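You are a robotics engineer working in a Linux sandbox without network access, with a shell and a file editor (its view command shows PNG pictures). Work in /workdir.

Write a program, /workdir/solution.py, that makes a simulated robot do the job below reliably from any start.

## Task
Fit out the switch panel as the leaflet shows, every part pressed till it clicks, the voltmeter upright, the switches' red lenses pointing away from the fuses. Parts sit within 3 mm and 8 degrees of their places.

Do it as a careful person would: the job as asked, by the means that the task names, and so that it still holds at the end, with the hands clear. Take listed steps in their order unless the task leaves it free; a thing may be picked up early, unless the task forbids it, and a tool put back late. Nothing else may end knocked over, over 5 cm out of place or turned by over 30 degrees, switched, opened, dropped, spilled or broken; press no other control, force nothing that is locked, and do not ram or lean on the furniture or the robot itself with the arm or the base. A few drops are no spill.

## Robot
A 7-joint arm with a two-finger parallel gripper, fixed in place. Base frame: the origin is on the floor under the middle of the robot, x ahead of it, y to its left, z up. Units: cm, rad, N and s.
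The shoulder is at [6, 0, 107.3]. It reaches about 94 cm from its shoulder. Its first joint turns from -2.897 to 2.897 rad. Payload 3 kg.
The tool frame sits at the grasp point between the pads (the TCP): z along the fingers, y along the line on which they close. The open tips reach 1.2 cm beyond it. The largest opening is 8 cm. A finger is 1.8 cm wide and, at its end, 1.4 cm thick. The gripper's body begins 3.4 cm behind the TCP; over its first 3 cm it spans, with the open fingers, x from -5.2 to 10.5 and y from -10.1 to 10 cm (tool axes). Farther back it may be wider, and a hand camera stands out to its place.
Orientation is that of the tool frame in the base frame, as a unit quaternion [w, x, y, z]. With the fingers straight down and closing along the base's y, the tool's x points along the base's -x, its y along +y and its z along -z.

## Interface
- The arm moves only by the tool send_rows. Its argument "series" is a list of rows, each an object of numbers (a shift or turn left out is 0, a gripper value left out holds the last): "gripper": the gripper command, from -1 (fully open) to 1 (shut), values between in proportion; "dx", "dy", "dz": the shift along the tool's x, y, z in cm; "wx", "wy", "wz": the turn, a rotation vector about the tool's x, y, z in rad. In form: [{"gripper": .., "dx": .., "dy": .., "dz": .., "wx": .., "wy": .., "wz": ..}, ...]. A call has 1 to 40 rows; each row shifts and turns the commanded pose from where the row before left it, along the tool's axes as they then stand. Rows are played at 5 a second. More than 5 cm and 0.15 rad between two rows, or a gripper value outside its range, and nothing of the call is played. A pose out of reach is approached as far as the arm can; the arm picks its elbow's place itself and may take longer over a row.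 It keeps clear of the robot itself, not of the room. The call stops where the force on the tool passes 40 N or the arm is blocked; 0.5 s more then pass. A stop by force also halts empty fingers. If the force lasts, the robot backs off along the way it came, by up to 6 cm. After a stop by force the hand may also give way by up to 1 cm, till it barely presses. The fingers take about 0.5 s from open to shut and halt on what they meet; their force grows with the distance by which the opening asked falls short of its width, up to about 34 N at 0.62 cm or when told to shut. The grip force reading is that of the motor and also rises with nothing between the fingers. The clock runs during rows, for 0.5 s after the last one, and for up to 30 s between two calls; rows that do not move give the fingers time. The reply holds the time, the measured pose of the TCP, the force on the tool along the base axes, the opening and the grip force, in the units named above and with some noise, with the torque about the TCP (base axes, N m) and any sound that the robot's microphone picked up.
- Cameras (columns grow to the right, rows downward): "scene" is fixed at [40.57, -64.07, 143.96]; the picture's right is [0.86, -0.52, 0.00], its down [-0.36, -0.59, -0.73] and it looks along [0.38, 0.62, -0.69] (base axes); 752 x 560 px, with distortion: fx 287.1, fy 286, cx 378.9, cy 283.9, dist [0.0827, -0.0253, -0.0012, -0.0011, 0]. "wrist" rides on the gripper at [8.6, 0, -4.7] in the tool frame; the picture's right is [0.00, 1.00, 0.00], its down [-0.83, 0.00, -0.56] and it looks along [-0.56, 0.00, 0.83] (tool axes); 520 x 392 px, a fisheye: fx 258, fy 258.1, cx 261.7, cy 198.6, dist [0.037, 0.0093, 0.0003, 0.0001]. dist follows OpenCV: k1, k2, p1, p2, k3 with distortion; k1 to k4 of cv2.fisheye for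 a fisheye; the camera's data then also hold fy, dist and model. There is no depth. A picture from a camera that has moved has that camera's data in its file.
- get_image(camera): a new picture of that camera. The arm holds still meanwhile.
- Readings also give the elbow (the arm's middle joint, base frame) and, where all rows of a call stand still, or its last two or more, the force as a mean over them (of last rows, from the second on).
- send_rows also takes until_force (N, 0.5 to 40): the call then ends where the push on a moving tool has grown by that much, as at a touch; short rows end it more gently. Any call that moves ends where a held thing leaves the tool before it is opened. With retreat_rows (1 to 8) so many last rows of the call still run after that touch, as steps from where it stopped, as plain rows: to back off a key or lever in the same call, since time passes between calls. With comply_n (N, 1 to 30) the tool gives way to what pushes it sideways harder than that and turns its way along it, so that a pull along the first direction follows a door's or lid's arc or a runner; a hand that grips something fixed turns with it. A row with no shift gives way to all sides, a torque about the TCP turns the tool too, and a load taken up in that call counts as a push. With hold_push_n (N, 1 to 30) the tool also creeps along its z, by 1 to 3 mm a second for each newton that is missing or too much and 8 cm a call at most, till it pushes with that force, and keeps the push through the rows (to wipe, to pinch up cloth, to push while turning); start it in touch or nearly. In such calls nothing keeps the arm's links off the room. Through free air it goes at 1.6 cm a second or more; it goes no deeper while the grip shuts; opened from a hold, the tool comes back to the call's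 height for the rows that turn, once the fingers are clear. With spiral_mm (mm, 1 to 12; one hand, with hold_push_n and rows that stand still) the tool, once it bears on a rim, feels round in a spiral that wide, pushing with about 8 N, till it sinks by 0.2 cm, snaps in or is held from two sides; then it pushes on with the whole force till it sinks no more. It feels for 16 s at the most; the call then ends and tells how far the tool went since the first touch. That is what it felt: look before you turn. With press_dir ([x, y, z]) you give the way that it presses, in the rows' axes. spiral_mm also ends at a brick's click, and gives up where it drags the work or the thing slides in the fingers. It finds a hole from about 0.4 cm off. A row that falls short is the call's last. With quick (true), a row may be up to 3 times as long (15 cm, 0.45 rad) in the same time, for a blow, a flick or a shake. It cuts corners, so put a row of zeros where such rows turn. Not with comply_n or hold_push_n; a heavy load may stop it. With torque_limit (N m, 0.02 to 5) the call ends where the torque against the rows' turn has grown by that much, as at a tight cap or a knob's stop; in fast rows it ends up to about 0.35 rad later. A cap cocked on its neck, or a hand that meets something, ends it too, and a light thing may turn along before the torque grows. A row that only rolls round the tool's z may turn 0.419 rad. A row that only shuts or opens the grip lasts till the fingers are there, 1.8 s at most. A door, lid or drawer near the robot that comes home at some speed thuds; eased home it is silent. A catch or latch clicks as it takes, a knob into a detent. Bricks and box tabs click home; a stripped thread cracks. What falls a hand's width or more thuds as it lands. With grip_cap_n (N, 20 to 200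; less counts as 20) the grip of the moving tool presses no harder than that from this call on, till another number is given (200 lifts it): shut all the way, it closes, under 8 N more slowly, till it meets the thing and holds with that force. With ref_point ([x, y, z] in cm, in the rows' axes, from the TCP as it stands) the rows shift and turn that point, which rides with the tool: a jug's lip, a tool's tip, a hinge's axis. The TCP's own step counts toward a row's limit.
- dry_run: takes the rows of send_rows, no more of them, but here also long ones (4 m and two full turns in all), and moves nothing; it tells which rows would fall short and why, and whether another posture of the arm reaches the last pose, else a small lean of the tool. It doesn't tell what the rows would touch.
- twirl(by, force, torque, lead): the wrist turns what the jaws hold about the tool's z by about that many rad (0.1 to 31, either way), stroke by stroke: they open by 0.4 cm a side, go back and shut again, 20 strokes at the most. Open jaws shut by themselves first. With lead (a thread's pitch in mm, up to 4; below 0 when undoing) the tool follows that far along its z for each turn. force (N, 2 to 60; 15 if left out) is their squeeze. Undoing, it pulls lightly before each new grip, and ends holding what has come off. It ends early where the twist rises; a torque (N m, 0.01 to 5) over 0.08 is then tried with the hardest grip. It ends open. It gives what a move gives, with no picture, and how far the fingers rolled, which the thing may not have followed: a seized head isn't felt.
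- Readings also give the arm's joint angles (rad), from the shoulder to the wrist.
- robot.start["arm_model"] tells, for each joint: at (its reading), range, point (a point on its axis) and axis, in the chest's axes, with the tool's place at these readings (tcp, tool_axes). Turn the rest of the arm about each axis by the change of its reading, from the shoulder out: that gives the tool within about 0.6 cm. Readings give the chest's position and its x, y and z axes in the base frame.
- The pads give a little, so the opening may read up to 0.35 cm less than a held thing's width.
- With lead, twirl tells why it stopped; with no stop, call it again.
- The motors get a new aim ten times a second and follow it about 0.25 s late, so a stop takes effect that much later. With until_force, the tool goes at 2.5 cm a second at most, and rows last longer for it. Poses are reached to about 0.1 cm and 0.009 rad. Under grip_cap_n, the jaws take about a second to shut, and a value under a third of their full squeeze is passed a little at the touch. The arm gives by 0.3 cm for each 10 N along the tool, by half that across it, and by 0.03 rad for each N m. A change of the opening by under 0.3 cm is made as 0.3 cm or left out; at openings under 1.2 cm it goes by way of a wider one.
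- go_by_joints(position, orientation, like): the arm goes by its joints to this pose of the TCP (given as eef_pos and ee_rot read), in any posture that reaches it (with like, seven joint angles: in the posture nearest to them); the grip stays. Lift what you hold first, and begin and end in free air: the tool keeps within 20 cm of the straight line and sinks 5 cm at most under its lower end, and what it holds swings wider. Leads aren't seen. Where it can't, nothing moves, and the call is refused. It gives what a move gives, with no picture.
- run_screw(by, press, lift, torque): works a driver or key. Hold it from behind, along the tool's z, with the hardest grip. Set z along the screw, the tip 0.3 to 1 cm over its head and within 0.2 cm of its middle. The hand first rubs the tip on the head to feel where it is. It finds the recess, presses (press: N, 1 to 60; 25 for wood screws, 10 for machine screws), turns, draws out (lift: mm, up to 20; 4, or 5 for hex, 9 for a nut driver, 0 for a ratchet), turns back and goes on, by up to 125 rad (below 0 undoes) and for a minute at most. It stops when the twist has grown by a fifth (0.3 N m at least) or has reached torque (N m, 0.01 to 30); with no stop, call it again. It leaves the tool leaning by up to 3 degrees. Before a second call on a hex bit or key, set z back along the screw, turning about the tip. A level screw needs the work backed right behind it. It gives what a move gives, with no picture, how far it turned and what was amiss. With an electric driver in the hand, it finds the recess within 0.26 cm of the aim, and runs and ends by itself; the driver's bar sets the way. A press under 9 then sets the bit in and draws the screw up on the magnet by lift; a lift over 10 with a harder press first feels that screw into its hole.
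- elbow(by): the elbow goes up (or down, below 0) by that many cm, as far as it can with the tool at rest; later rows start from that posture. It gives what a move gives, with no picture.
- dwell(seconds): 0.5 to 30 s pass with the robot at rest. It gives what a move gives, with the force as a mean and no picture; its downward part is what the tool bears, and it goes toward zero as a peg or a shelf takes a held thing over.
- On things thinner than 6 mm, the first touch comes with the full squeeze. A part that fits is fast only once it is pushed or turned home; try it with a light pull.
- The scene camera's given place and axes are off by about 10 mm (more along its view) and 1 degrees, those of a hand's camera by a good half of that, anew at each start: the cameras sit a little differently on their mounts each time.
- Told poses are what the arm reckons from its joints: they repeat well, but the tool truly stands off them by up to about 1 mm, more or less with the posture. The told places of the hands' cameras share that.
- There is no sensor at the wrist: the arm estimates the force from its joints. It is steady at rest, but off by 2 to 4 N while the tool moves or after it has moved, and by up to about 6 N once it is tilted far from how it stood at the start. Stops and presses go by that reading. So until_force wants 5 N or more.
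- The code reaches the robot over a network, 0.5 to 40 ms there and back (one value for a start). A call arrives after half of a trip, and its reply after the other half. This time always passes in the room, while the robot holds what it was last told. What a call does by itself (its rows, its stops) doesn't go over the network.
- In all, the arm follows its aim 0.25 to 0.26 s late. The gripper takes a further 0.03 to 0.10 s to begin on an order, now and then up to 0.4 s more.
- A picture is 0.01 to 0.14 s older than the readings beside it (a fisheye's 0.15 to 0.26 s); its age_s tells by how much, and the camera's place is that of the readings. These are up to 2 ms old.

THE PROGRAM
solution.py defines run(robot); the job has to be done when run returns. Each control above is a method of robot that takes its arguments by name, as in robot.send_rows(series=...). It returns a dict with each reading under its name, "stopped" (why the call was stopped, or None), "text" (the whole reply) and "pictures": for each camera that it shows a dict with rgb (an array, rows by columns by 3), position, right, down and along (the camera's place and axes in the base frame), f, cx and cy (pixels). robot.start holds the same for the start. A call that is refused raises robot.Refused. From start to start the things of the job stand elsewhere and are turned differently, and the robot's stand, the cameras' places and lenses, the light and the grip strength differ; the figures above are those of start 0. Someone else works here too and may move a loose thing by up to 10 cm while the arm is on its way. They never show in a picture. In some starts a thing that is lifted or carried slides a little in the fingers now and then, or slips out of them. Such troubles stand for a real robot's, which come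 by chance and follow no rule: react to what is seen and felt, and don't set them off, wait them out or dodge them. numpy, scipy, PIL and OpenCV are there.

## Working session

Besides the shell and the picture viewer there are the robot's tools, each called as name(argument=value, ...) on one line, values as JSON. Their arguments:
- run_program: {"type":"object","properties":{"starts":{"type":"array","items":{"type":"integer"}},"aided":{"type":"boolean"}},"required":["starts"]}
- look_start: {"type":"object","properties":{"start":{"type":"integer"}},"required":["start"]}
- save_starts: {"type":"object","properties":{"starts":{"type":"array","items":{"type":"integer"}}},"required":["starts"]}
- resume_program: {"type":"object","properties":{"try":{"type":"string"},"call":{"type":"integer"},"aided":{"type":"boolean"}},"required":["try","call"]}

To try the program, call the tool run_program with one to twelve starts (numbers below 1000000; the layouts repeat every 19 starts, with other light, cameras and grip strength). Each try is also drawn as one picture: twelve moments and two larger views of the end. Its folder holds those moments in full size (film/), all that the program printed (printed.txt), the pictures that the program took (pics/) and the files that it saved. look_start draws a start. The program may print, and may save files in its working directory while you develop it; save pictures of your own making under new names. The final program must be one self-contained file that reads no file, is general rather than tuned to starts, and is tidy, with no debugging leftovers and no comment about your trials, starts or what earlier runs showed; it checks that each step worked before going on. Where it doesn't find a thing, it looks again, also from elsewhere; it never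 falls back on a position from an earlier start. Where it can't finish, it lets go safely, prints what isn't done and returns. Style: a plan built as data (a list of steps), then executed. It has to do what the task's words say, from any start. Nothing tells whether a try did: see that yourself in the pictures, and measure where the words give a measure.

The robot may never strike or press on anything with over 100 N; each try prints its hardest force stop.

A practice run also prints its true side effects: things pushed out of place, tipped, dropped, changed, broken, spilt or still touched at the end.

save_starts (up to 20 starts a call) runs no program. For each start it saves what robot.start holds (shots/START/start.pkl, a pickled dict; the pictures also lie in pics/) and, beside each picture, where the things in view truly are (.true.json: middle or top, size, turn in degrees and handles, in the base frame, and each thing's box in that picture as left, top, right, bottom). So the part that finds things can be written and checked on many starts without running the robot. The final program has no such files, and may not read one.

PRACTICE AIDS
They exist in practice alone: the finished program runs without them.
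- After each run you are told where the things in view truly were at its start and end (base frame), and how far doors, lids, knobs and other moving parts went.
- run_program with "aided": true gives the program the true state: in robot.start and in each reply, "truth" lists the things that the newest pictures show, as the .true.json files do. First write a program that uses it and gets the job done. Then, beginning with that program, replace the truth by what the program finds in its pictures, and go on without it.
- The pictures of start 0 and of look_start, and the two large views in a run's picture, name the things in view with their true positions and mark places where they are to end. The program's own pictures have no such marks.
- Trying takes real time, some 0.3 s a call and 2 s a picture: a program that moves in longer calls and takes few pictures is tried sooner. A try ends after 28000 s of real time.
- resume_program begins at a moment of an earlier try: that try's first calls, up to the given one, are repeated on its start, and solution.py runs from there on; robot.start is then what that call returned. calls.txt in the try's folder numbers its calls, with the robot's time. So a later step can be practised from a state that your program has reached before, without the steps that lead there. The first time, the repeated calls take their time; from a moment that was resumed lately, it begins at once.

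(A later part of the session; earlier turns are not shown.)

```bash
cd /workdir; cat src/e_arm.py src/f_plan.py
```

```text
# ---------------------------------------------------------------- the arm

SHOULDER = np.array([6.0, 0.0, 107.3])
UPPER_ARM, FOREARM, WRIST = np.array([(8.25, 0, 31.6), (-8.25, 0, 38.4), (-8.8, 0, 20.7)])
JOINT_LOW = np.array([-2.86, -1.72, -2.86, 0.55, -2.86, -0.57, -3.64])
JOINT_HIGH = np.array([2.86, 1.72, 2.86, 3.03, 2.86, 3.12, 2.07])
LINK_RADIUS = 7.0
HUB = (0.0, -5.0, 15.0)
RISES = (0, 1.5, 3, 4.5, 6, 8, 10, 13, 17)


class Setback(Exception):
    """Something didn't go as planned; a fresh look and another try may mend it."""


@dataclass
class Posture:
    joints: np.ndarray
    spare: float
    links: np.ndarray


def winding(joints):
    """How far the wrist is wound about the tool's axis."""
    return joints[..., 6] + joints[..., 4] * np.cos(joints[..., 5])


def posture_for(tool):
    """The elbow-up posture that reaches a tool pose of the base frame with most to spare, or None."""
    roll = np.linspace(JOINT_LOW[6], JOINT_HIGH[6], 160)
    last = tool[:3, :3] @ spin(2, -roll)
    wrist = tool[:3, 3] - SHOULDER - last @ WRIST
    upper, fore = norm(UPPER_ARM), norm(FOREARM)
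    with np.errstate(invalid="ignore"):
        bend = np.arccos((norm(wrist) ** 2 - upper ** 2 - fore ** 2) / (2 * upper * fore))
        bend += math.asin(UPPER_ARM[0] / upper) - math.asin(FOREARM[0] / fore)
        from_elbow = UPPER_ARM @ spin(1, bend) + FOREARM
        from_hand = np.einsum("nji,nj->ni", last, wrist)
        pitch = np.arccos(from_elbow[:, 2] / norm(from_hand[:, ::2])) * [[1], [-1]]
        pitch = wrap(pitch - np.arctan2(from_hand[:, 0], from_hand[:, 2]) - 1.3) + 1.3
        from_wrist = np.einsum("snij,nj->sni", spin(1, pitch), from_hand)
        twist = wrap(np.arctan2(from_elbow[:, 1], from_elbow[:, 0]) - np.arctan2(from_wrist[..., 1], from_wrist[..., 0]))
        first = last @ spin(1, -pitch) @ spin(2, -twist) @ spin(1, -bend)
        way = np.where(first[..., 2, 0] < 0, 1, -1)
        joints = np.stack(np.broadcast_arrays(
            np.arctan2(way * first[..., 1, 2], way * first[..., 0, 2]), way * np.arccos(first[..., 2, 2]),
            np.arctan2(way * first[..., 2, 1], -way * first[..., 2, 0]), bend, twist, pitch, roll), -1)
        elbow = first @ UPPER_ARM
        out_of_line = unit(elbow - (elbow * unit(wrist)).sum(-1, keepdims=True) * unit(wrist))
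        sway = np.arccos((out_of_line * unit(Z - unit(wrist)[:, 2:] * unit(wrist))).sum(-1).clip(-1, 1))
        spare = np.minimum(joints - JOINT_LOW, JOINT_HIGH - joints).min(-1)
        spare = np.minimum(spare, np.minimum(winding(joints) - JOINT_LOW[6], JOINT_HIGH[6] - winding(joints)) + 0.3)
        merit = np.where((spare > 0) & (sway < 0.7), np.minimum(spare, 0.5) - 0.4 * sway - 0.03 * abs(twist), -9)
    best = np.unravel_index(merit.argmax(), merit.shape)
    if merit[best] == -9:
        return None
    links = SHOULDER + np.linspace(elbow[best], wrist[best[1]], 5)
    return Posture(joints[best], spare[best] - 0.4 * sway[best], links)


class Room:
    """What the hand has to keep clear of."""

    def __init__(self, solids):
        self.shape = Shape(*solids, spacing=0.7)
        self.points = np.r_[self.shape.points, self.shape.corners]

    def gap_to(self, shape, at):
        near = self.points[norm(self.points - carry(at, shape.middle)) < shape.radius + 2]
        gap = self.shape.gap(carry(at, np.r_[shape.points, shape.corners])).min()
        return min(gap, shape.gap(carry(inverse(at), near)).min()) if len(near) else gap

    def clearance(self, tool, opening):
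        """The hand's distance from everything; its body counts as nearer than it is."""
        return min(self.gap_to(finger_shape(round(opening, 1)), tool), self.gap_to(HAND_BODY, tool) - 0.3)


def headroom(tool, floor=0.0):
    """How far the hand can sink till its fingers meet a floor or its body nears the bench."""
    return min(carry(tool, finger_shape(0).corners)[:, 2].min() - floor, carry(tool, HAND_BODY.corners)[:, 2].min() - 0.25)


def row(shift, turn):
    return dict(zip(("dx", "dy", "dz", "wx", "wy", "wz"), np.r_[shift, turn].tolist()))


def between(*marks):
    """Tool poses in small steps along marks of x, y, z, yaw, lean and roll."""
    marks = np.array(marks)
    counts = np.maximum(norm(np.diff(marks[:, :3], axis=0)) / 3.9, norm(np.diff(marks[:, 3:], axis=0)) / 0.125)
    steps = (np.linspace(a, b, math.ceil(count - 0.1), endpoint=False) for a, b, count in zip(marks, marks[1:], counts))
    return [pose(step[:3], tool_axes(*step[3:])) for step in itertools.chain(*steps, marks[-1:])]


def crossings(start, goal, turn, free):
    """Paths from over one pose to over another that turn by this much and are free all along: direct ones first."""
    def lowest_free(way):
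        return next((path for path in (between(*way(rise * np.eye(6)[2])) for rise in RISES) if all(map(free, path))), None)

    first, last = (np.r_[end[:3, 3], attitude(end)] for end in (start, goal))
    last[3] = first[3] + turn
    level = [np.r_[end[:2], max(first[2], last[2]), end[3:]] for end in (first, last)]
    upright = [end * (1, 1, 1, 1, 0, 0) for end in level]
    if abs(turn) < 1 or norm(first[4:]) + norm(last[4:]) < 0.5:
        yield lowest_free(lambda rise: level + rise)
    yield lowest_free(lambda rise: [level[0], *upright, level[1]] + rise)
    hubs = [np.r_[HUB, end[3], 0, 0] for end in (first, last)]
    out, back = (lowest_free(lambda rise: (end + rise, hub)) for end, hub in zip((first, last), hubs))
    yield out and back and out + between(*hubs)[1:-1] + back[::-1]


class Arm:
    """The robot, moved and read in the bench frame."""

    def __init__(self, robot):
        self.robot = robot
        self.frame, self.clicks, self.out_of_reach = np.eye(4), 0, []
        self.read(robot.start)

    def read(self, reply):
        w, x, y, z = reply["ee_rot"]
        self.measured = pose(reply["eef_pos"], Rotation.from_quat((x, y, z, w)).as_matrix())
        self.opening, self.joints = reply["width"], np.array(reply["joint angles"])
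        self.force = np.array(reply["contact_force"]) @ self.frame[:3, :3]
        self.stopped = reply["stopped"]
        self.clicks += any(sound in str(reply.get("heard")) for sound in ("snap", "click"))

    @property
    def tool(self):
        return inverse(self.frame) @ self.measured

    def spare(self, tool, room):
        """How far the joints stay from their limits at a pose; negative where the arm can't take it."""
        posture = posture_for(self.frame @ tool)
        if posture is None or any(norm((tool - other)[:3, 3]) < 7 and norm(turn_between(tool, other)) < 0.12
                                  for other in self.out_of_reach):
            return -1.0
        links = carry(inverse(self.frame), posture.links)
        return posture.spare if min(links[:, 2].min(), room.shape.gap(links).min()) > LINK_RADIUS else -1.0

    def follow(self, poses, pace=4.0, rest=0, **limits):
        """Go through the poses in straight lines; False where the robot stopped on the way."""
        rows, here = [], self.tool
        for there in poses:
            shift, turn = there[:3, 3] - here[:3, 3], turn_between(here, there)
            count = math.ceil(max(norm(shift) / pace, norm(turn) / 0.14) - 1e-6)
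            for done in range(count):
                axes = here[:3, :3] @ Rotation.from_rotvec(turn * done / count).as_matrix()
                rows.append(row(shift @ axes / count, turn / count))
            here = there
        rows += [{"dz": 0.0}] * rest
        for first in range(0, len(rows), 40):
            self.read(self.robot.send_rows(series=rows[first:first + 40], **limits))
            if self.stopped:
                return False
        return True

    def shift(self, by, **how):
        return self.follow([shifted(self.tool, by)], **how)

    def error(self, goal):
        """The distance to a pose, a turn counting as at 6 cm from the tool's centre."""
        return max(norm(goal[:3, 3] - self.tool[:3, 3]), 6 * norm(turn_between(self.tool, goal)))

    def settle(self, goal, within):
        for _ in range(4):
            if self.error(goal) < within or not self.follow([goal]):
                break
        if self.error(goal) > within + 0.3:
            raise Setback("the arm fell short of its goal")

    def reaches(self, path):
        """Whether the arm, from its present posture, can follow these poses."""
        marks = [self.tool, *path[:-2:3], *path[-2:]]
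        rows = [row((b - a)[:3, 3] @ a[:3, :3], turn_between(a, b)) for a, b in zip(marks, marks[1:])]
        return not self.robot.dry_run(series=rows).get("would fall short")

    def route(self, goal, room, load=None):
        """Poses up, across and down to the goal that keep the hand and its load (shape, pose in the hand) clear."""
        def free(tool):
            gaps = [room.clearance(tool, self.opening), headroom(tool)]
            if load:
                shape, at = load[0], tool @ load[1]
                gaps += [room.gap_to(shape, at) + 0.3, carry(at, shape.corners)[:, 2].min() + 0.3]
            return min(gaps) > 1.0

        here, posture = self.tool, posture_for(self.frame @ goal)
        bearings = [heading((self.frame @ end)[:3, 3] - SHOULDER) for end in (here, goal)]
        likely = wrap(bearings[1] - bearings[0]) - (winding(posture.joints) - winding(self.joints) if posture else 0)
        turn = likely + wrap(attitude(goal)[0] - attitude(here)[0] - likely)
        for by in (turn, turn - math.copysign(2 * math.pi, turn)):
            for path in crossings(here, goal, by, free):
                if path and self.reaches([*path, goal]):
                    return [*path, goal]
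        self.out_of_reach.append(goal)
        return None

    def travel(self, goal, room, load=None, within=0.3):
        """Go to a pose; False, without having moved, where no way leads there."""
        path = self.route(goal, room, load)
        if path is None:
            return False
        if not self.follow(path):
            raise Setback(f"the arm was stopped on its way ({self.stopped})")
        self.settle(goal, within)
        return True

    def lower(self, height, pace=0.3):
        """Sink to a height or till the hand bears on something; True where it does."""
        for attempt in range(5):
            before = self.tool[2, 3]
            if self.shift((height - before) * Z, pace=pace, until_force=6):
                return False
            if attempt and before - self.tool[2, 3] < 0.12:
                break
        return True

    def descend(self, goal, within):
        """Come straight down to a pose, ready to stop at a touch; False where something is in the way."""
        self.settle(shifted(goal, (self.tool[2, 3] - goal[2, 3]) * Z), 0.3)
        if self.lower(goal[2, 3], pace=0.5) and self.tool[2, 3] > goal[2, 3] + 0.2:
            return False
        self.settle(goal, within)
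        return True

    def feel_in(self, force):
        """Sink, and let what the hand holds feel for its opening in a small spiral."""
        self.read(self.robot.send_rows(series=[{"dz": 0.0}] * 3, hold_push_n=force, spiral_mm=6,
                                       press_dir=(-self.tool[2, :3]).tolist()))

    def push(self, force):
        """Press down step by step, till something clicks or with this force; a leaning hand would give way backward."""
        clicks, down = self.clicks, self.tool[:3, 2] * (0.25, 0.25, 0) - Z
        for _ in range(14):
            if self.clicks > clicks or self.force[2] > force:
                break
            self.shift(np.clip((force + 1 - self.force[2]) / 25, 0.1, 0.3) * down, pace=0.4, rest=2)

    def ease_off(self):
        """Take the push off without pulling at what is held."""
        for _ in range(3):
            if self.force[2] > 5:
                self.shift((self.force[2] - 2) / 30 * Z, pace=0.4, rest=2)

    def set_fingers(self, opening):
        if abs(opening - self.opening) > 0.1:
            self.read(self.robot.send_rows(series=[{"gripper": float(np.clip(1 - opening / 4, -1, 1))}] * 3))

    def picture(self, camera):
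        self.follow([], rest=2)
        return View(self.robot.get_image(camera=camera)["pictures"][camera])


# ---------------------------------------------------------------- planning how to move a part

LEANS = np.array([0, 10, -10, 20, -20, 30, -30, 35, 40, -40, -45, -50, -55]) * DEG
PAD = level_grid((-0.85, -0.55), (0.85, 1.15), 0, 0.1).reshape(-1, 3)[:, (0, 2, 1)]
PLAY, WIDE_OPEN = 0.9, 8.0


@dataclass
class Move:
    """One pick and place, or one slide."""
    grip: Grip          # None for a slide under the fingertips
    hold: np.ndarray    # the tool's pose in the part's frame
    goal: np.ndarray    # the part's pose at the end
    final: bool         # whether the goal is the part's seat
    opening: float
    merit: float
    sure: bool = True   # whether the part will stay as the goal has it


class Planner:
    """Finds the next move of a part: into its seat, or else to a free place from which it gets there."""

    def __init__(self, arm, room, part):
        self.arm, self.room, self.part = arm, room, part
        self.own = Room(part.shape.solids)
        self.eases, self.hovers, self.seatings = {}, {}, {}

    def ease(self, tool, opening):
        """How much room and reach the hand has at a pose, from 0 to 2; far below where it has too little."""
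        key = tool.round(2).tobytes(), opening
        if key not in self.eases:
            gap = self.room.clearance(tool, opening)
            spare = self.arm.spare(tool, self.room) if gap > 0.12 else -1
            self.eases[key] = min(gap, 1) + 2.5 * min(spare, 0.4) if spare > 0.1 else -math.inf
        return self.eases[key]

    def hover(self, tool):
        """A pose over this one from which the camera sees the part between the open fingers, or None."""
        key = tool.round(2).tobytes()
        if key not in self.hovers:
            tools = (shifted(tool, rise * Z) for rise in (4.5, 6, 8, 10))
            self.hovers[key] = next((above for above in tools if headroom(above) > 4.4 and self.arm.spare(above, self.room) > 0.05
                                     and self.room.clearance(above, WIDE_OPEN) > 1.1), None)
        return self.hovers[key]

    def holds(self, grips, source, goal, final):
        """The ways to hold the part that keep the hand off the floor at both poses, with their merits."""
        part = self.part
        floors = part.lowest(source), FASCIA_TOP + 0.1 if final else part.lowest(goal)
        for grip in grips:
            across = source[:3, :3] @ grip.across
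            if max(abs(across[2]), abs(goal[2, :3] @ grip.across)) > 0.2:
                continue
            faces = np.array([1, -1]) * (0 if grip.rough else grip.width / 2 - 0.15)
            for side, lean in itertools.product((-math.pi / 2, math.pi / 2), LEANS):
                hold = inverse(source) @ pose(carry(source, grip.centre), tool_axes(heading(across) + side, lean))
                last_lean = attitude(goal @ hold)[1]
                if not -58 * DEG < last_lean < 46 * DEG or final and abs(last_lean) > part.slant + DEG:
                    continue
                for at, floor in zip((source, goal), floors):
                    hold = inverse(at) @ shifted(at @ hold, max(0.13 - headroom(at @ hold, floor), 0) * Z)
                for rise in (0, 0.5, 0.9):
                    raised = shifted(hold, rise * source[2, :3])
                    bite = min((part.shape.gap(carry(raised, PAD + face * Y)) < 0).sum() for face in faces) / 100
                    if bite < (0.3 if rise else 0.08):
                        break
                    yield 2 * min(bite, 0.4) - grip.flaw - 1.5 * rise - lean ** 2 - last_lean ** 2, grip, raised

    def transfer(self, source, goals, final=False, grips=None):
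        """The best move from one pose to any of the goals, or None."""
        best = None
        options = [(*hold, goal) for goal in goals for hold in self.holds(grips or self.part.grips, source, goal, final)]
        for merit, grip, hold, goal in sorted(options, key=lambda option: -option[0]):
            if best and merit + 4 < best.merit + 0.1:
                break
            ease, opening = max((self.ease(source @ hold, grip.width + play) - flaw, grip.width + play)
                                for play, flaw in ((1.4, 0), (PLAY, 0.3), (0.5, 1.0)))
            if (ease > -math.inf and self.own.clearance(hold, grip.width + PLAY) > 0.03
                    and self.room.clearance(source @ hold, grip.width * 0.6) > 0.1):
                merit += ease + self.ease(goal @ hold, grip.width + PLAY)
                if merit > (best.merit if best else -math.inf) and self.hover(source @ hold) is not None:
                    best = Move(grip, hold, goal, final, opening, merit)
        return best

    def seating(self, source):
        part, key = self.part, source.tobytes()
        if key not in self.seatings:
            goals = part.alike(shifted(part.seat, part.short * Z))[::max(1, part.symmetry // 4)]
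            self.seatings[key] = self.transfer(source, goals, True)
        return self.seatings[key]

    def free_places(self):
        """A few roomy places on the bench within easy reach, the best first."""
        grid = level_grid((-28, -16), (28, 16), 0.2, 1.0).reshape(-1, 3)
        free = self.room.shape.gap(grid) - self.part.shape.radius
        far = norm(grid - carry(inverse(self.arm.frame), SHOULDER))
        airy = np.minimum(self.room.shape.gap(grid + 12 * Z), self.room.shape.gap(grid + 25 * Z))
        merit = free.clip(None, 6) + 0.4 * airy.clip(None, 12) - 0.08 * norm(grid - self.part.middle) - 0.2 * (abs(far - 64) - 6).clip(0)
        places = []
        for index in np.argsort(-merit):
            if len(places) < 6 and free[index] > 1 and all(norm(grid[index] - place) > 7 for place in places):
                places.append(grid[index])
        return places

    def staging(self, source, more):
        """The best move to a free place from which the part reaches its seat with so many more stops."""
        for place, rest in itertools.product(self.free_places[:2 if more else None], self.part.rests):
            moves = []
            for yaw in np.arange(8) * math.pi / 4:
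                goal = self.part.resting(rest, *place[:2], yaw)
                if more or self.seating(goal):
                    moves.append(self.transfer(source, [goal]))
            moves = [move for move in moves if move]
            if moves and not more:
                return max(moves, key=lambda move: move.merit + self.seating(move.goal).merit)
            for move in sorted(moves, key=lambda move: -move.merit)[:3]:
                if self.staging(move.goal, more - 1):
                    return move
        return None

    def toppling(self, source):
        """A move that lets go of the part while it is tilted, so that it falls toward the way that it usually lies."""
        part, options = self.part, []
        ups = np.array([at[2, :3] for rest in part.rests[:part.usual] for at in part.alike(part.resting(rest))])
        for grip, angle in itertools.product(part.grips, np.array([50, -50, 70, -70, 90, -90]) * DEG):
            tilted = source[:3, :3] @ Rotation.from_rotvec(angle * grip.across).as_matrix()
            nearness = (ups @ tilted[2]).max()
            if abs(source[2, :3] @ grip.across) < 0.2 and nearness > (ups @ source[2, :3]).max() + 0.4:
                options.append((min(nearness, 0.7) - 0.1 * abs(angle), grip, tilted))
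        for (_, grip, tilted), place in itertools.product(sorted(options, key=lambda option: -option[0]), self.free_places[:3]):
            goals = [part.touching(spin(2, yaw) @ tilted, *place[:2]) for yaw in np.arange(4) * math.pi / 2]
            if move := self.transfer(source, goals, grips=[grip]):
                return replace(move, sure=False)
        return None

    def freeing(self, source):
        """A move out of a tight place, with the fingers at any angle to the part and off its middle."""
        part, grips = self.part, []
        middle = carry(source, part.shape.middle)
        for angle, offset in itertools.product(np.arange(12) * math.pi / 12, np.array([0, 0.35, -0.35]) * part.shape.radius):
            axes = spin(2, angle)
            x, y, _ = ((carry(source, part.shape.points) - middle) @ axes).T
            lane = x[abs(y - offset) < 1.0]
            if len(lane) and np.ptp(lane) < 6.5:
                centre = carry(inverse(source), middle + axes @ ((lane.min() + lane.max()) / 2, offset, 0))
                flaw = np.ptp(lane) / 2 + 3 * abs(offset) / part.shape.radius
                grips.append(Grip(axes[:, 0] @ source[:3, :3], np.ptp(lane), centre, flaw, rough=True))
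        if not self.transfer(source, [source], grips=grips):
            return None
        for place in self.free_places:
            goals = [shifted(turned_about(source, middle, spin(2, turn)), (*(place - middle)[:2], -part.lowest(source)))
                     for turn in (0, math.pi / 2, -math.pi / 2)]
            if move := self.transfer(source, goals, grips=grips):
                return move
        return None

    def sliding(self, source):
        """A slide, with the shut fingertips on top of the part, to where there is room to take it."""
        part, middle = self.part, carry(source, self.part.shape.middle)
        touch, tools = np.r_[middle[:2], carry(source, part.shape.corners)[:, 2].max()], []
        sideways = unit(np.cross(middle - carry(inverse(self.arm.frame), SHOULDER), Z))
        for (tilt, roll), yaw in itertools.product(np.array([(0, 0), (24, 0), (24, 12), (24, -12)]) * DEG, np.arange(24) * math.pi / 12):
            axes = Rotation.from_rotvec(tilt * sideways + roll * np.cross(Z, sideways)).as_matrix() @ tool_axes(yaw)
            tips = finger_shape(0).corners @ axes.T
            tip = np.r_[tips[tips[:, 2] < tips[:, 2].min() + 0.2, :2].mean(0), tips[:, 2].min()]
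            for offset in (0 * X, 0.6 * X, -0.6 * X, 0.6 * Y, -0.6 * Y):
                tool = pose(touch + offset - tip, axes)
                if headroom(tool) > min(touch[2], 1) - 0.01:
                    tools.append((self.ease(tool, 0) - 0.5 * norm(offset) - tilt, tool))
        tools = [tool for merit, tool in sorted(tools, key=lambda option: -option[0]) if merit > -math.inf]
        tools = list(itertools.islice((tool for tool in tools if self.hover(tool) is not None), 8))
        tight = min(self.room.gap_to(part.shape, shifted(source, 0.35 * Z)), 0.2) - 0.1
        ways = [distance * spin(2, angle) @ X for distance in (4, 7, 10) for angle in np.arange(12) * math.pi / 6]
        for way in sorted(ways, key=lambda way: 0.2 * norm(way) - min(self.room.shape.gap((middle + 0.7 * way)[None])[0], 6)):
            steps, goal = np.linspace(0, way, round(norm(way)) + 1), shifted(source, way)
            if goal[1, 3] > -17 and all(self.room.gap_to(part.shape, shifted(source, step + 0.35 * Z)) > tight for step in steps):
                tool = next((tool for tool in tools if all(self.ease(shifted(tool, step), 0) > 0 for step in steps)), None)
                if tool is not None and self.transfer(goal, [goal]):
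                    return Move(None, inverse(source) @ tool, goal, False, 0.0, 0.0, sure=False)
        return None

    def next_move(self):
        source = self.part.pose
        if move := self.seating(source):
            return move
        if self.transfer(source, [source]):
            move = self.staging(source, 0) or self.staging(source, 1) or self.toppling(source)
        return move or self.freeing(source) or self.sliding(source)
```

```bash
cd /workdir; cat src/c_view.py src/d_find.py
```

```text
# ---------------------------------------------------------------- pictures

def look_of(rgb):
    """Logarithms of the brightness and of red and blue over green."""
    red, green, blue = np.moveaxis(np.log(np.maximum(rgb, 0) + 10), -1, 0)
    return np.stack([np.log(np.maximum(rgb @ np.float32([0.3, 0.55, 0.15]), 0) + 10), red - green, blue - green], -1)


class View:
    """A picture with its lens, the pose that it was taken from and the things that may hide a part in it."""

    def __init__(self, picture):
        axes = Rotation.from_matrix(np.array([picture[key] for key in ("right", "down", "along")]).T)
        self.told = self.pose = pose(picture["position"], axes.as_matrix())
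        self.rgb = np.asarray(picture["rgb"], np.float32)
        self.light = (self.rgb / 255) ** 2.2
        self.focal = np.array([picture["f"], picture.get("fy", picture["f"])])
        self.centre = np.array([picture["cx"], picture["cy"]]) - 0.5
        self.dist = np.r_[picture.get("dist", []), np.zeros(5)]
        self.fisheye = picture.get("model") == "fisheye"
        self.hand, self.bench = [], None

    @property
    def eye(self):
        return self.pose[:3, 3]

    def aim(self, height):
        """Where the picture's middle meets a level plane."""
        return self.eye + self.pose[:3, 2] * (height - self.eye[2]) / self.pose[2, 2]

    def pixels(self, points):
        """Where points appear in the picture; far outside it for those beyond the lens's field."""
        local = (points - self.eye) @ self.pose[:3, :3]
        side, k = local[..., :2], self.dist
        angle = np.arctan2(norm(side), local[..., 2])
        if self.fisheye:
            flat = unit(side) * (angle * np.polyval([k[3], k[2], k[1], k[0], 1], angle ** 2))[..., None]
        else:
            slope = np.tan(np.minimum(angle, 1.1))
            flat = unit(side) * (slope * np.polyval([k[4], k[1], k[0], 1], slope ** 2))[..., None]
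        return np.where((angle < 1.05)[..., None], self.centre + self.focal * flat, -99.0)

    def covers(self, pixels):
        return ((pixels > 2) & (pixels < np.array(self.rgb.shape[1::-1]) - 3)).all(-1)

    def colours(self, pixels):
        return cv2.remap(self.rgb, pixels.astype(np.float32), None, cv2.INTER_LINEAR)


def level_grid(low, high, height, step):
    """Points of a level plane as a picture: x along the columns, y along the rows."""
    x, y = np.meshgrid(np.arange(low[0], high[0] + step / 2, step), np.arange(low[1], high[1] + step / 2, step))
    return np.stack([x, y, np.full_like(x, height)], -1)


def find_panel(view, low, high, height, step, yaws):
    """The best match of the dark fascia in its wooden rim, from -1 to 1, and the bench frame that it gives."""
    grid = level_grid(low, high, height + FASCIA_TOP, step)
    pixels = view.pixels(grid)
    light = np.log(view.colours(pixels) + 10)
    warmth, brightness = light[..., 0] - light[..., 2], light.mean(-1)
    reach = math.ceil(15 / step)
    around = level_grid([-reach * step] * 2, [reach * step] * 2, 0, step)
    best = -1, None
    for yaw in yaws:
        x, y, _ = np.moveaxis(around @ spin(2, yaw), -1, 0)
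        outside = np.maximum(abs(x) - FASCIA[0] / 2, abs(y) - FASCIA[1] / 2)
        rim = outside > 0
        block = (abs(x - BLOCK[0]) < BLOCK[2] / 2) & (abs(y - BLOCK[1]) < BLOCK[3] / 2)
        holes = (abs(y - 2.5) < 1.6) & (abs(x) < 8.5)
        mask = (outside < 1.2).astype(np.float32)
        score = 0
        for image, pattern in ((warmth, rim + 0.25 * block + 0.3 * holes), (brightness, rim + 0.8 * block)):
            area = mask.sum()
            pattern = (pattern - (pattern * mask).sum() / area) * mask
            mean, square = (cv2.filter2D(image ** power, -1, mask / area) for power in (1, 2))
            spread = np.sqrt(np.maximum(square - mean ** 2, 0) + 0.01)
            score = score + cv2.filter2D(image, -1, pattern / math.sqrt((pattern ** 2).sum() * area)) / spread / 2
        score[~view.covers(pixels)] = -1
        at = np.unravel_index(score.argmax(), score.shape)
        if score[at] > best[0]:
            best = score[at], flat_pose(*grid[at][:2], height, yaw)
    return best


# ---------------------------------------------------------------- fitting edges

EDGE_WEIGHTS = np.array([0.6, 1.0, 1.0])


def find_edges(view, shape, at, others, reach):
    """For the shape's points on visible borders between two paints, the nearest such border in the picture.

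    Gives those points, the pixels found, the directions across the borders and whether each was found.
    """
    points, tangents = carry(at, shape.points), shape.tangents @ at[:3, :3].T
    rays, distance = unit(points - view.eye), norm(points - view.eye)
    aside = unit(np.cross(rays, tangents)) * 1.2 / view.focal[0]
    depth, paint = first_hit([(shape, at), *others, *view.hand], view.eye,
                             np.array([rays - aside, rays + aside, rays + aside / 50]))
    pixels = view.pixels(points)
    seen = ((paint[0] != paint[1]) & (depth[2] > distance - 0.08) & (paint != PAINT["hand"]).all(0)
            & (abs((rays * tangents).sum(1)) < 0.95) & view.covers(pixels))
    if not seen.any():
        return np.zeros((0, 3)), np.zeros((0, 2)), np.zeros((0, 2)), np.zeros(0, bool)
    pixels = pixels[seen]
    along = unit(view.pixels(points[seen] + 0.02 * tangents[seen]) - pixels)
    across = along[:, ::-1] * (-1, 1)
    expected = (MEAN_LOOK[paint[1, seen]] - MEAN_LOOK[paint[0, seen]]) * EDGE_WEIGHTS
    offsets = np.arange(-reach - 2, reach + 2.1, 0.25)
    line = pixels[:, None] + offsets[:, None] * across[:, None]
    light = sum(cv2.remap(view.light, np.float32(line + step * along[:, None]), None, cv2.INTER_CUBIC)
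                for step in (-1.3, 0, 1.3)).clip(0) / 3
    slope = norm(gaussian_filter1d(light, 2.5, axis=1, order=1))
    look = gaussian_filter1d(look_of(255 * light ** (1 / 2.2)), 2.0, axis=1) * EDGE_WEIGHTS
    step = look[:, 16:] - look[:, :-16]
    agreement = (step * unit(expected)[:, None]).sum(-1)
    strength = np.minimum(agreement / norm(expected)[:, None], 1) * (agreement > 0.45 * norm(step))
    before, slope, after, offsets = slope[:, 7:-9], slope[:, 8:-8], slope[:, 9:-7], offsets[8:-8]
    merit = (strength > 0.15) * (slope >= before) * (slope >= after) * np.sqrt(strength.clip(0) * slope)
    best = np.arange(len(pixels)), (merit * np.exp(-0.5 * (offsets / reach) ** 2)).argmax(1)
    peak = 0.125 * (before - after)[best] / np.minimum((before - 2 * slope + after)[best], -1e-9)
    return shape.points[seen], pixels + (offsets[best[1]] + peak.clip(-0.2, 0.2))[:, None] * across, across, merit[best] > 0


def fit_edges(views, shape, others, arrange, spreads, reaches, start=0.0):
    """Fit a few numbers to the edges in pictures; arrange(numbers) sets the views and gives the shape's pose.

    spreads tells how far from 0 each number may be. Gives the numbers and the share of the edges that agree.
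    """
    numbers, share = start + np.zeros(len(spreads)), 0.0
    for reach in reaches:
        at = arrange(numbers)
        edges = [find_edges(view, shape, at, others, reach) for view in views]
        found = np.concatenate([edge[3] for edge in edges])
        if found.sum() < 8:
            return numbers, 0.0

        def misses(trial):
            placed = arrange(trial)
            return np.concatenate([((view.pixels(carry(placed, points)) - pixels) * across).sum(1)
                                   for view, (points, pixels, across, _) in zip(views, edges)])[found]

        miss = misses(numbers)
        slopes = np.array([misses(numbers + 1e-4 * step) - miss for step in np.eye(len(numbers))]).T / 1e-4
        change, stiffness = np.zeros(len(numbers)), (2.0 / np.asarray(spreads)) ** 2
        for scale in np.array([1, 0.6, 0.4, 0.3, 0.25]) * reach:
            weighted = slopes.T / (1 + ((miss + slopes @ change) / scale) ** 2)
            change = -np.linalg.solve(weighted @ slopes + np.diag(stiffness), weighted @ miss + stiffness * numbers)
        numbers = numbers + change
        share = (abs(misses(numbers)) < 1.2).sum() / len(found)
    return numbers, share


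def calibrate(close, wide, frame):
    """The bench frame and the hand camera's offset from its told place that fit all views of the empty panel.

    The close views see the whole panel from different sides. Also gives how well the worst of them agrees.
    """
    views, rim, corners = close + wide, [(CRADLE, np.eye(4))], FACE.solids[0][1]
    hands = [[(shape, inverse(view.pose) @ at) for shape, at in view.hand] for view in views]
    matches = [find_panel(view, (-22, -20), (22, 20), 0, 0.25, np.arange(-6, 7, 2) * DEG)[1] for view in close]
    targets = np.array([view.pixels(carry(at, corners)) for view, at in zip(close, matches)])
    spreads = np.array([1.5, 1.5, 2.0, 0.03, 0.03, 0.03, 5, 5, 2, 0.2])

    def arrange(numbers):
        for view, hand in zip(views, hands):
            view.pose = inverse(frame @ flat_pose(*numbers[6:])) @ view.told @ small_pose(numbers)
            view.hand = [(shape, view.pose @ at) for shape, at in hand]
        return np.eye(4)

    def misses(numbers):
        arrange(numbers)
        return np.r_[(np.array([view.pixels(corners) for view in close]) - targets).ravel(), 15 * numbers / spreads]

    numbers = least_squares(misses, 0 * spreads, x_scale=spreads).x
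    numbers, _ = fit_edges(views, FACE, rim, arrange, spreads, (14, 14, 11, 8, 6, 4, 3, 2), numbers)
    if abs(numbers[8]) < 0.4:
        spreads[8] = 0.002
    numbers, _ = fit_edges(views, FACE, rim, arrange, spreads, (4, 3, 2, 2), numbers)
    shares = [fit_edges([view], FACE, rim, lambda _: np.eye(4), [1], [2])[1] for view in close]
    return frame @ flat_pose(*numbers[6:]), small_pose(numbers), min(shares)


# ---------------------------------------------------------------- finding things

MAP_LOW, MAP_HIGH, MAP_STEP = np.array([-52.0, -28.0]), np.array([52.0, 38.0]), 0.4
MAP = level_grid(MAP_LOW, MAP_HIGH, 0.0, MAP_STEP)
PANEL = [(shape, np.eye(4)) for shape in (CRADLE, FACE, RACK)]


def on_map(image, points):
    return cv2.remap(image, np.float32((points[..., :2] - MAP_LOW) / MAP_STEP), None, cv2.INTER_LINEAR,
                     borderMode=cv2.BORDER_REPLICATE)


def disc_mean(image, radius):
    size = 2 * round(radius / MAP_STEP) + 1
    disc = cv2.getStructuringElement(cv2.MORPH_ELLIPSE, (size, size)).astype(np.float32)
    return cv2.filter2D(np.float32(image), -1, disc / disc.sum())


def bench_look(view):
    """A map of how the bench top looks in this picture: the median around each place, and the median of all."""
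    if view.bench is None:
        pixels = view.pixels(MAP)
        seen = view.covers(pixels) & np.isinf(first_hit(PANEL + view.hand, view.eye, unit(MAP - view.eye))[0])
        look = look_of(view.colours(pixels))
        cool = seen & (look[..., 1] < np.percentile(look[seen][:, 1], 25) + 0.08) if seen.any() else ~seen
        usual = np.median(look[cool], 0)
        neutral = np.indices(seen.shape).sum(0)[..., None] % 2 * 255
        coded = np.where(seen[..., None], ((look - usual) * (80, 200, 200) + 128).clip(1, 254), neutral)
        local = (cv2.medianBlur(np.uint8(coded.round()), 25) - 128.0) / (80, 200, 200)
        trusted = (disc_mean(seen, 5) > 0.2) & (local[..., 1] < 0.1) & (local[..., 2] > -0.08) & (abs(local[..., 0]) < 1.2)
        view.bench = np.float32(usual + local * trusted[..., None]), usual
    return view.bench


def log_density(look, paint):
    spread = LOOK_SPREAD[paint]
    return -4 * np.log1p((((look - MEAN_LOOK[paint]) / spread) ** 2).sum(-1) / 5) - np.log(spread.prod(-1)) - 2.6


def evidence(view, grid, paints, others, rise):
    """For each paint, from -1 to 1, how much better it explains the picture at these points than what is known.

    Known things count as hiding a point where they stand more than rise over it.
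    """
    pixels, rays = view.pixels(grid), unit(grid - view.eye)
    depth, backdrop = first_hit(others + view.hand, view.eye, rays)
    open_to_view = view.covers(pixels) & (view.eye[2] + np.minimum(depth, 1e3) * rays[..., 2] < grid[..., 2] + rise)
    look = look_of(view.colours(pixels)) - on_map(bench_look(view)[0], grid)
    known = np.logaddexp(log_density(look, backdrop), -3.5)
    gain = np.stack([log_density(look, paint) - known for paint in paints], -1)
    return np.float32(np.tanh(gain / 2.5) * open_to_view[..., None]), open_to_view


@dataclass
class Sighting:
    pose: np.ndarray
    support: float      # the evidence summed over the part's area
    colour: float       # the mean evidence for its telling paint
    edges: float        # the share of its edges that are found
    exposed: float      # the share of it that is in view

    @property
    def merit(self):
        return min(self.colour, 0.7) + self.edges + 0.3 * self.exposed

    @property
    def credible(self):
        return self.colour > max(0.05, 0.7 - self.edges) and self.edges > 0.35 and self.exposed > 0.5

    @property
    def sharp(self):
        return self.credible and self.edges > 0.6 and self.exposed > 0.75


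def window(view, part, middle, margin, step):
    """A level grid around a place that takes in the part as the camera sees it."""
    half = part.shape.radius * min(norm(view.eye - middle) / max(view.eye[2] - middle[2], 0.1), 2.5)
    count = math.ceil(half / step) + math.ceil(margin / step)
    return level_grid(middle[:2] - count * step, middle[:2] + count * step, middle[2], step)


def judge(view, part, at, others, edges):
    """How well the picture bears out the part at a pose."""
    grid = window(view, part, carry(at, part.shape.middle), 0, 0.1)
    depth, paint = first_hit([(part.shape, at)], view.eye, unit(grid - view.eye))
    inside, paints = np.isfinite(depth), np.unique(part.shape.paints)
    gain, open_to_view = evidence(view, grid[inside][None], paints, others, 1.0)
    gain = gain[0, np.arange(inside.sum()), np.searchsorted(paints, paint[inside])]
    telling = (paint[inside] == PAINT[part.paint]) & open_to_view[0]
    return Sighting(at, gain.sum() * 0.01, gain[telling].mean() if telling.sum() > 10 else gain.mean() - 0.3,
                    edges, open_to_view.mean())


def refine(view, part, at, others):
    """The pose of a resting part, shifted and turned to fit the edges in the picture; shadows may have misled it."""
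    middle, best = carry(at, part.shape.middle), None
    for x, y in np.array([(0, 0), (1, 0), (-1, 0), (0, 1), (0, -1)]) * 0.25 * min(part.shape.radius, 3):
        def arrange(numbers):
            return shifted(turned_about(at, middle, spin(2, numbers[2])), (x + numbers[0], y + numbers[1], 0))

        numbers, share = fit_edges([view], part.shape, others, arrange, (0.6, 0.6, 0.3), (7, 4, 2.5, 2) if best else (4, 2.5, 2))
        if best is None or share > best[0] + 0.05:
            best = share, arrange(numbers)
        if best[0] > 0.75:
            break
    return judge(view, part, best[1], others, best[0])


def match_outline(view, part, place, margin, others, floor, step, yaws):
    """Score and pose of the best match of a clear box, which shows only as slight, sharp steps in brightness."""
    size, reach = part.shape.high - part.shape.low, math.ceil(part.shape.radius / step)
    around = level_grid([-reach * step] * 2, [reach * step] * 2, 0, step)
    span, smooth, slopes = margin + reach * step, cv2.GaussianBlur(view.rgb, (0, 0), 1.0), []
    ground = PAINT["navy" if floor >= FASCIA_TOP else "bench"]
    for height in (floor, floor + size[2]):
        grid = level_grid(place[:2] - span, place[:2] + span, height, step)
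        pixels, rays = view.pixels(grid), unit(grid - view.eye)
        look = look_of(cv2.remap(smooth, np.float32(pixels), None, cv2.INTER_LINEAR))
        plain = view.covers(pixels) & (first_hit(others + view.hand, view.eye, rays)[1] == ground)
        plain &= (abs(look - on_map(bench_look(view)[0], grid) - MEAN_LOOK[ground]) < LOOK_SPREAD[ground] + (0.9, 0.2, 0.25)).all(-1)
        plain = cv2.erode(np.uint8(plain), None, iterations=round(0.25 / step))[..., None]
        slope = np.stack(np.gradient(cv2.GaussianBlur(look[..., 0], (0, 0), 0.08 / step), step)[::-1], -1)
        slope = np.tanh(slope * 5) * plain
        slopes.append(np.tanh((slope - cv2.GaussianBlur(slope, (0, 0), 0.4 / step)) * 5) * plain)
    best = -math.inf, None
    for yaw in yaws:
        sides = []
        for quarter in range(4):
            axes = spin(2, yaw + quarter * math.pi / 2)
            (x, y, _), (depth, length) = np.moveaxis(around @ axes, -1, 0), np.roll(size[:2], quarter) / 2
            line = (1 - abs(x - depth) / step).clip(0) * (abs(y) < length - 0.1)
            foot, top = (cv2.filter2D(slope @ np.float32(-axes[:2, 0]), -1, line / line.sum()) for slope in slopes)
            faces_eye = (view.eye - grid) @ axes[:, 0] > depth
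            outer, inner = np.where(faces_eye, foot, top), np.where(faces_eye, top, foot)
            sides.append((np.maximum(outer, -0.6 * outer * (quarter % 2 == 0)) + 0.3 * abs(inner)) / 1.3)
        score = ((sum(sides) + 2 * np.minimum(sides[1], sides[3])) / 6)[reach:-reach, reach:-reach]
        if score.max() > best[0]:
            x, y, _ = grid[reach:-reach, reach:-reach].reshape(-1, 3)[score.argmax()]
            best = score.max(), part.resting(UPRIGHT, x, y, yaw, floor)
    return best


def match(view, part, place, margin, rests, others, floor=0.0, expected=()):
    """The best sighting of the part within the margin of a place, resting in one of these ways or as expected."""
    if part.paint == "clear":
        _, at = match_outline(view, part, place, margin + 10, others, floor, 0.2, np.arange(0, 180, 4) * DEG)
        yaws = heading(at[:2, 0]) + np.linspace(-3, 3, 9) * DEG
        score, at = match_outline(view, part, at[:3, 3], 0.4, others, floor, 0.07, yaws)
        return Sighting(at, score, score, score - 0.15, judge(view, part, at, others, 0).exposed)
    step = 0.11 if part.shape.radius < 2 else 0.2
    middle = carry(part.resting(rests[0], *place[:2], 0, floor), part.shape.middle)
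    paints = np.unique(part.shape.paints)
    gain, _ = evidence(view, window(view, part, middle, margin, step), paints, others, 1.0)
    rays = unit(window(view, part, middle, 0, step) - view.eye)
    guesses = {}
    for rest in rests:
        for yaw in np.arange(0, 360 / (part.symmetry if rest == UPRIGHT else 1), 10) * DEG:
            at = part.resting(rest, *place[:2], yaw, floor)
            depth, paint = first_hit([(part.shape, at)], view.eye, rays)
            scores = cv2.matchTemplate(gain, np.float32((paint[..., None] == paints) & np.isfinite(depth)[..., None]), cv2.TM_CCORR)
            _, score, _, corner = cv2.minMaxLoc(scores)
            guesses[rest, yaw] = score, shifted(at, (*(np.array(corner) - len(scores) // 2) * step, 0))
    chosen = []
    for rest, yaw in sorted(guesses, key=lambda key: -guesses[key][0]):
        distinct = all(rest != other or abs(wrap(yaw - other_yaw)) > 1 for other, other_yaw in chosen)
        if not chosen or distinct and len(chosen) < 3 and guesses[rest, yaw][0] > 0.7 * guesses[chosen[0]][0]:
            chosen.append((rest, yaw))
    sightings = [refine(view, part, at, others) for at in [*expected, *(guesses[key][1] for key in chosen)]]
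    most = max(0.1, *(seen.support for seen in sightings))
    return max(sightings, key=lambda seen: seen.support / most + seen.edges)


def find_hold(view, part, tool, hold, others):
    """The tool's pose in the frame of the part that it holds, which may have slid or swung between the pads."""
    def arrange(numbers):
        return tool @ pose((numbers[0], 0, numbers[1]), spin(1, numbers[2])) @ inverse(hold)

    numbers, share = fit_edges([view], part.shape, others, arrange, (0.3, 0.3, 0.1), (10, 7, 5, 3, 2, 2))
    return inverse(arrange(numbers)) @ tool, share


def likely_places(view, part, others, floor=0.0):
    """Spots of the part's telling paint in a picture, as (strength, place)."""
    grid = MAP + (0, 0, floor + carry(part.resting(part.rests[0]), part.shape.middle)[2] * 1.4)
    gain = evidence(view, grid, [PAINT[part.paint], *np.unique(part.shape.paints)], others, 1.0)[0].clip(0)
    radii = {"black": 1.6, "display": 0.8}.get(part.paint, 0.5), min(0.55 * part.shape.radius, 2)
    telling, whole = ((disc_mean(image, radius) - disc_mean(image, 3 * radius)).clip(0)
                      for image, radius in zip((gain[..., 0], gain.max(-1)), radii))
    spots = np.sqrt(telling * whole) * (view.eye[2] / norm(grid - view.eye)).clip(0, 0.85)
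    peaks = (spots == cv2.dilate(spots, np.ones((11, 11)))) & (spots > 0.06)
    return list(zip(spots[peaks], grid[peaks]))


def search(views, part, others, allowed, rests, floor=0.0):
    """Credible sightings of the part in the pictures, the best first; allowed tells where it may lie."""
    if part.paint == "clear":
        found = [match(view, part, view.aim(floor), 4, rests, others, floor) for view in views]
    else:
        spots = [(strength, place, view) for view in views
                 for strength, place in likely_places(view, part, others, floor) if allowed(place)]
        tried, found = [], []
        for _, place, view in sorted(spots, key=lambda spot: -spot[0]):
            if len(tried) >= 8 or len(tried) >= 3 and any(seen.credible for seen in found):
                break
            if sum(norm(place - other) < 3 for other in tried) < 2:
                tried.append(place)
                found.append(match(view, part, place, part.shape.radius * 0.8 + 0.3, rests, others, floor))
    found = [seen for seen in found if seen.credible and allowed(carry(seen.pose, part.shape.middle))]
    return sorted(found, key=lambda seen: -seen.merit)


def find_leaflet(views):
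    """The pose of the leaflet, from the line where its white sheet meets the bench; None where it isn't seen."""
    paper, count = np.zeros((2,) + MAP.shape[:2], np.float32)
    for view in views:
        pixels = view.pixels(MAP)
        seen = view.covers(pixels) & np.isinf(first_hit(PANEL + view.hand, view.eye, unit(MAP - view.eye))[0])
        look = look_of(view.colours(pixels)) - bench_look(view)[1]
        paper += seen * np.tanh((look[..., 0] + 4 * look[..., 1].clip(-0.2, 0.15) - 0.6) * 3)
        count += seen
    paper /= np.maximum(count, 2)
    around = level_grid((-24, -24), (24, 24), 0, MAP_STEP)
    best = 0.3, None
    for yaw in np.arange(-30, 31, 2) * DEG:
        x, y, _ = np.moveaxis(around @ spin(2, yaw), -1, 0)
        sheet, before = (abs(x) < 21) & (y > 0) & (y < 1.5), (abs(x) < 21) & (y < 0) & (y > -1.5)
        beside = (abs(abs(x) - 22.3) < 1) & (abs(y - 0.5) < 1)
        pattern = sheet / sheet.sum() - 0.8 * before / before.sum() - 0.2 * beside / beside.sum()
        score = cv2.filter2D(paper, -1, pattern / 2, borderType=cv2.BORDER_CONSTANT) * (MAP[..., 1] > 7) * (abs(MAP[..., 0]) < 30)
        if score.max() > best[0]:
            best = score.max(), flat_pose(*MAP.reshape(-1, 3)[score.argmax()], yaw)
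    return best[1]
```

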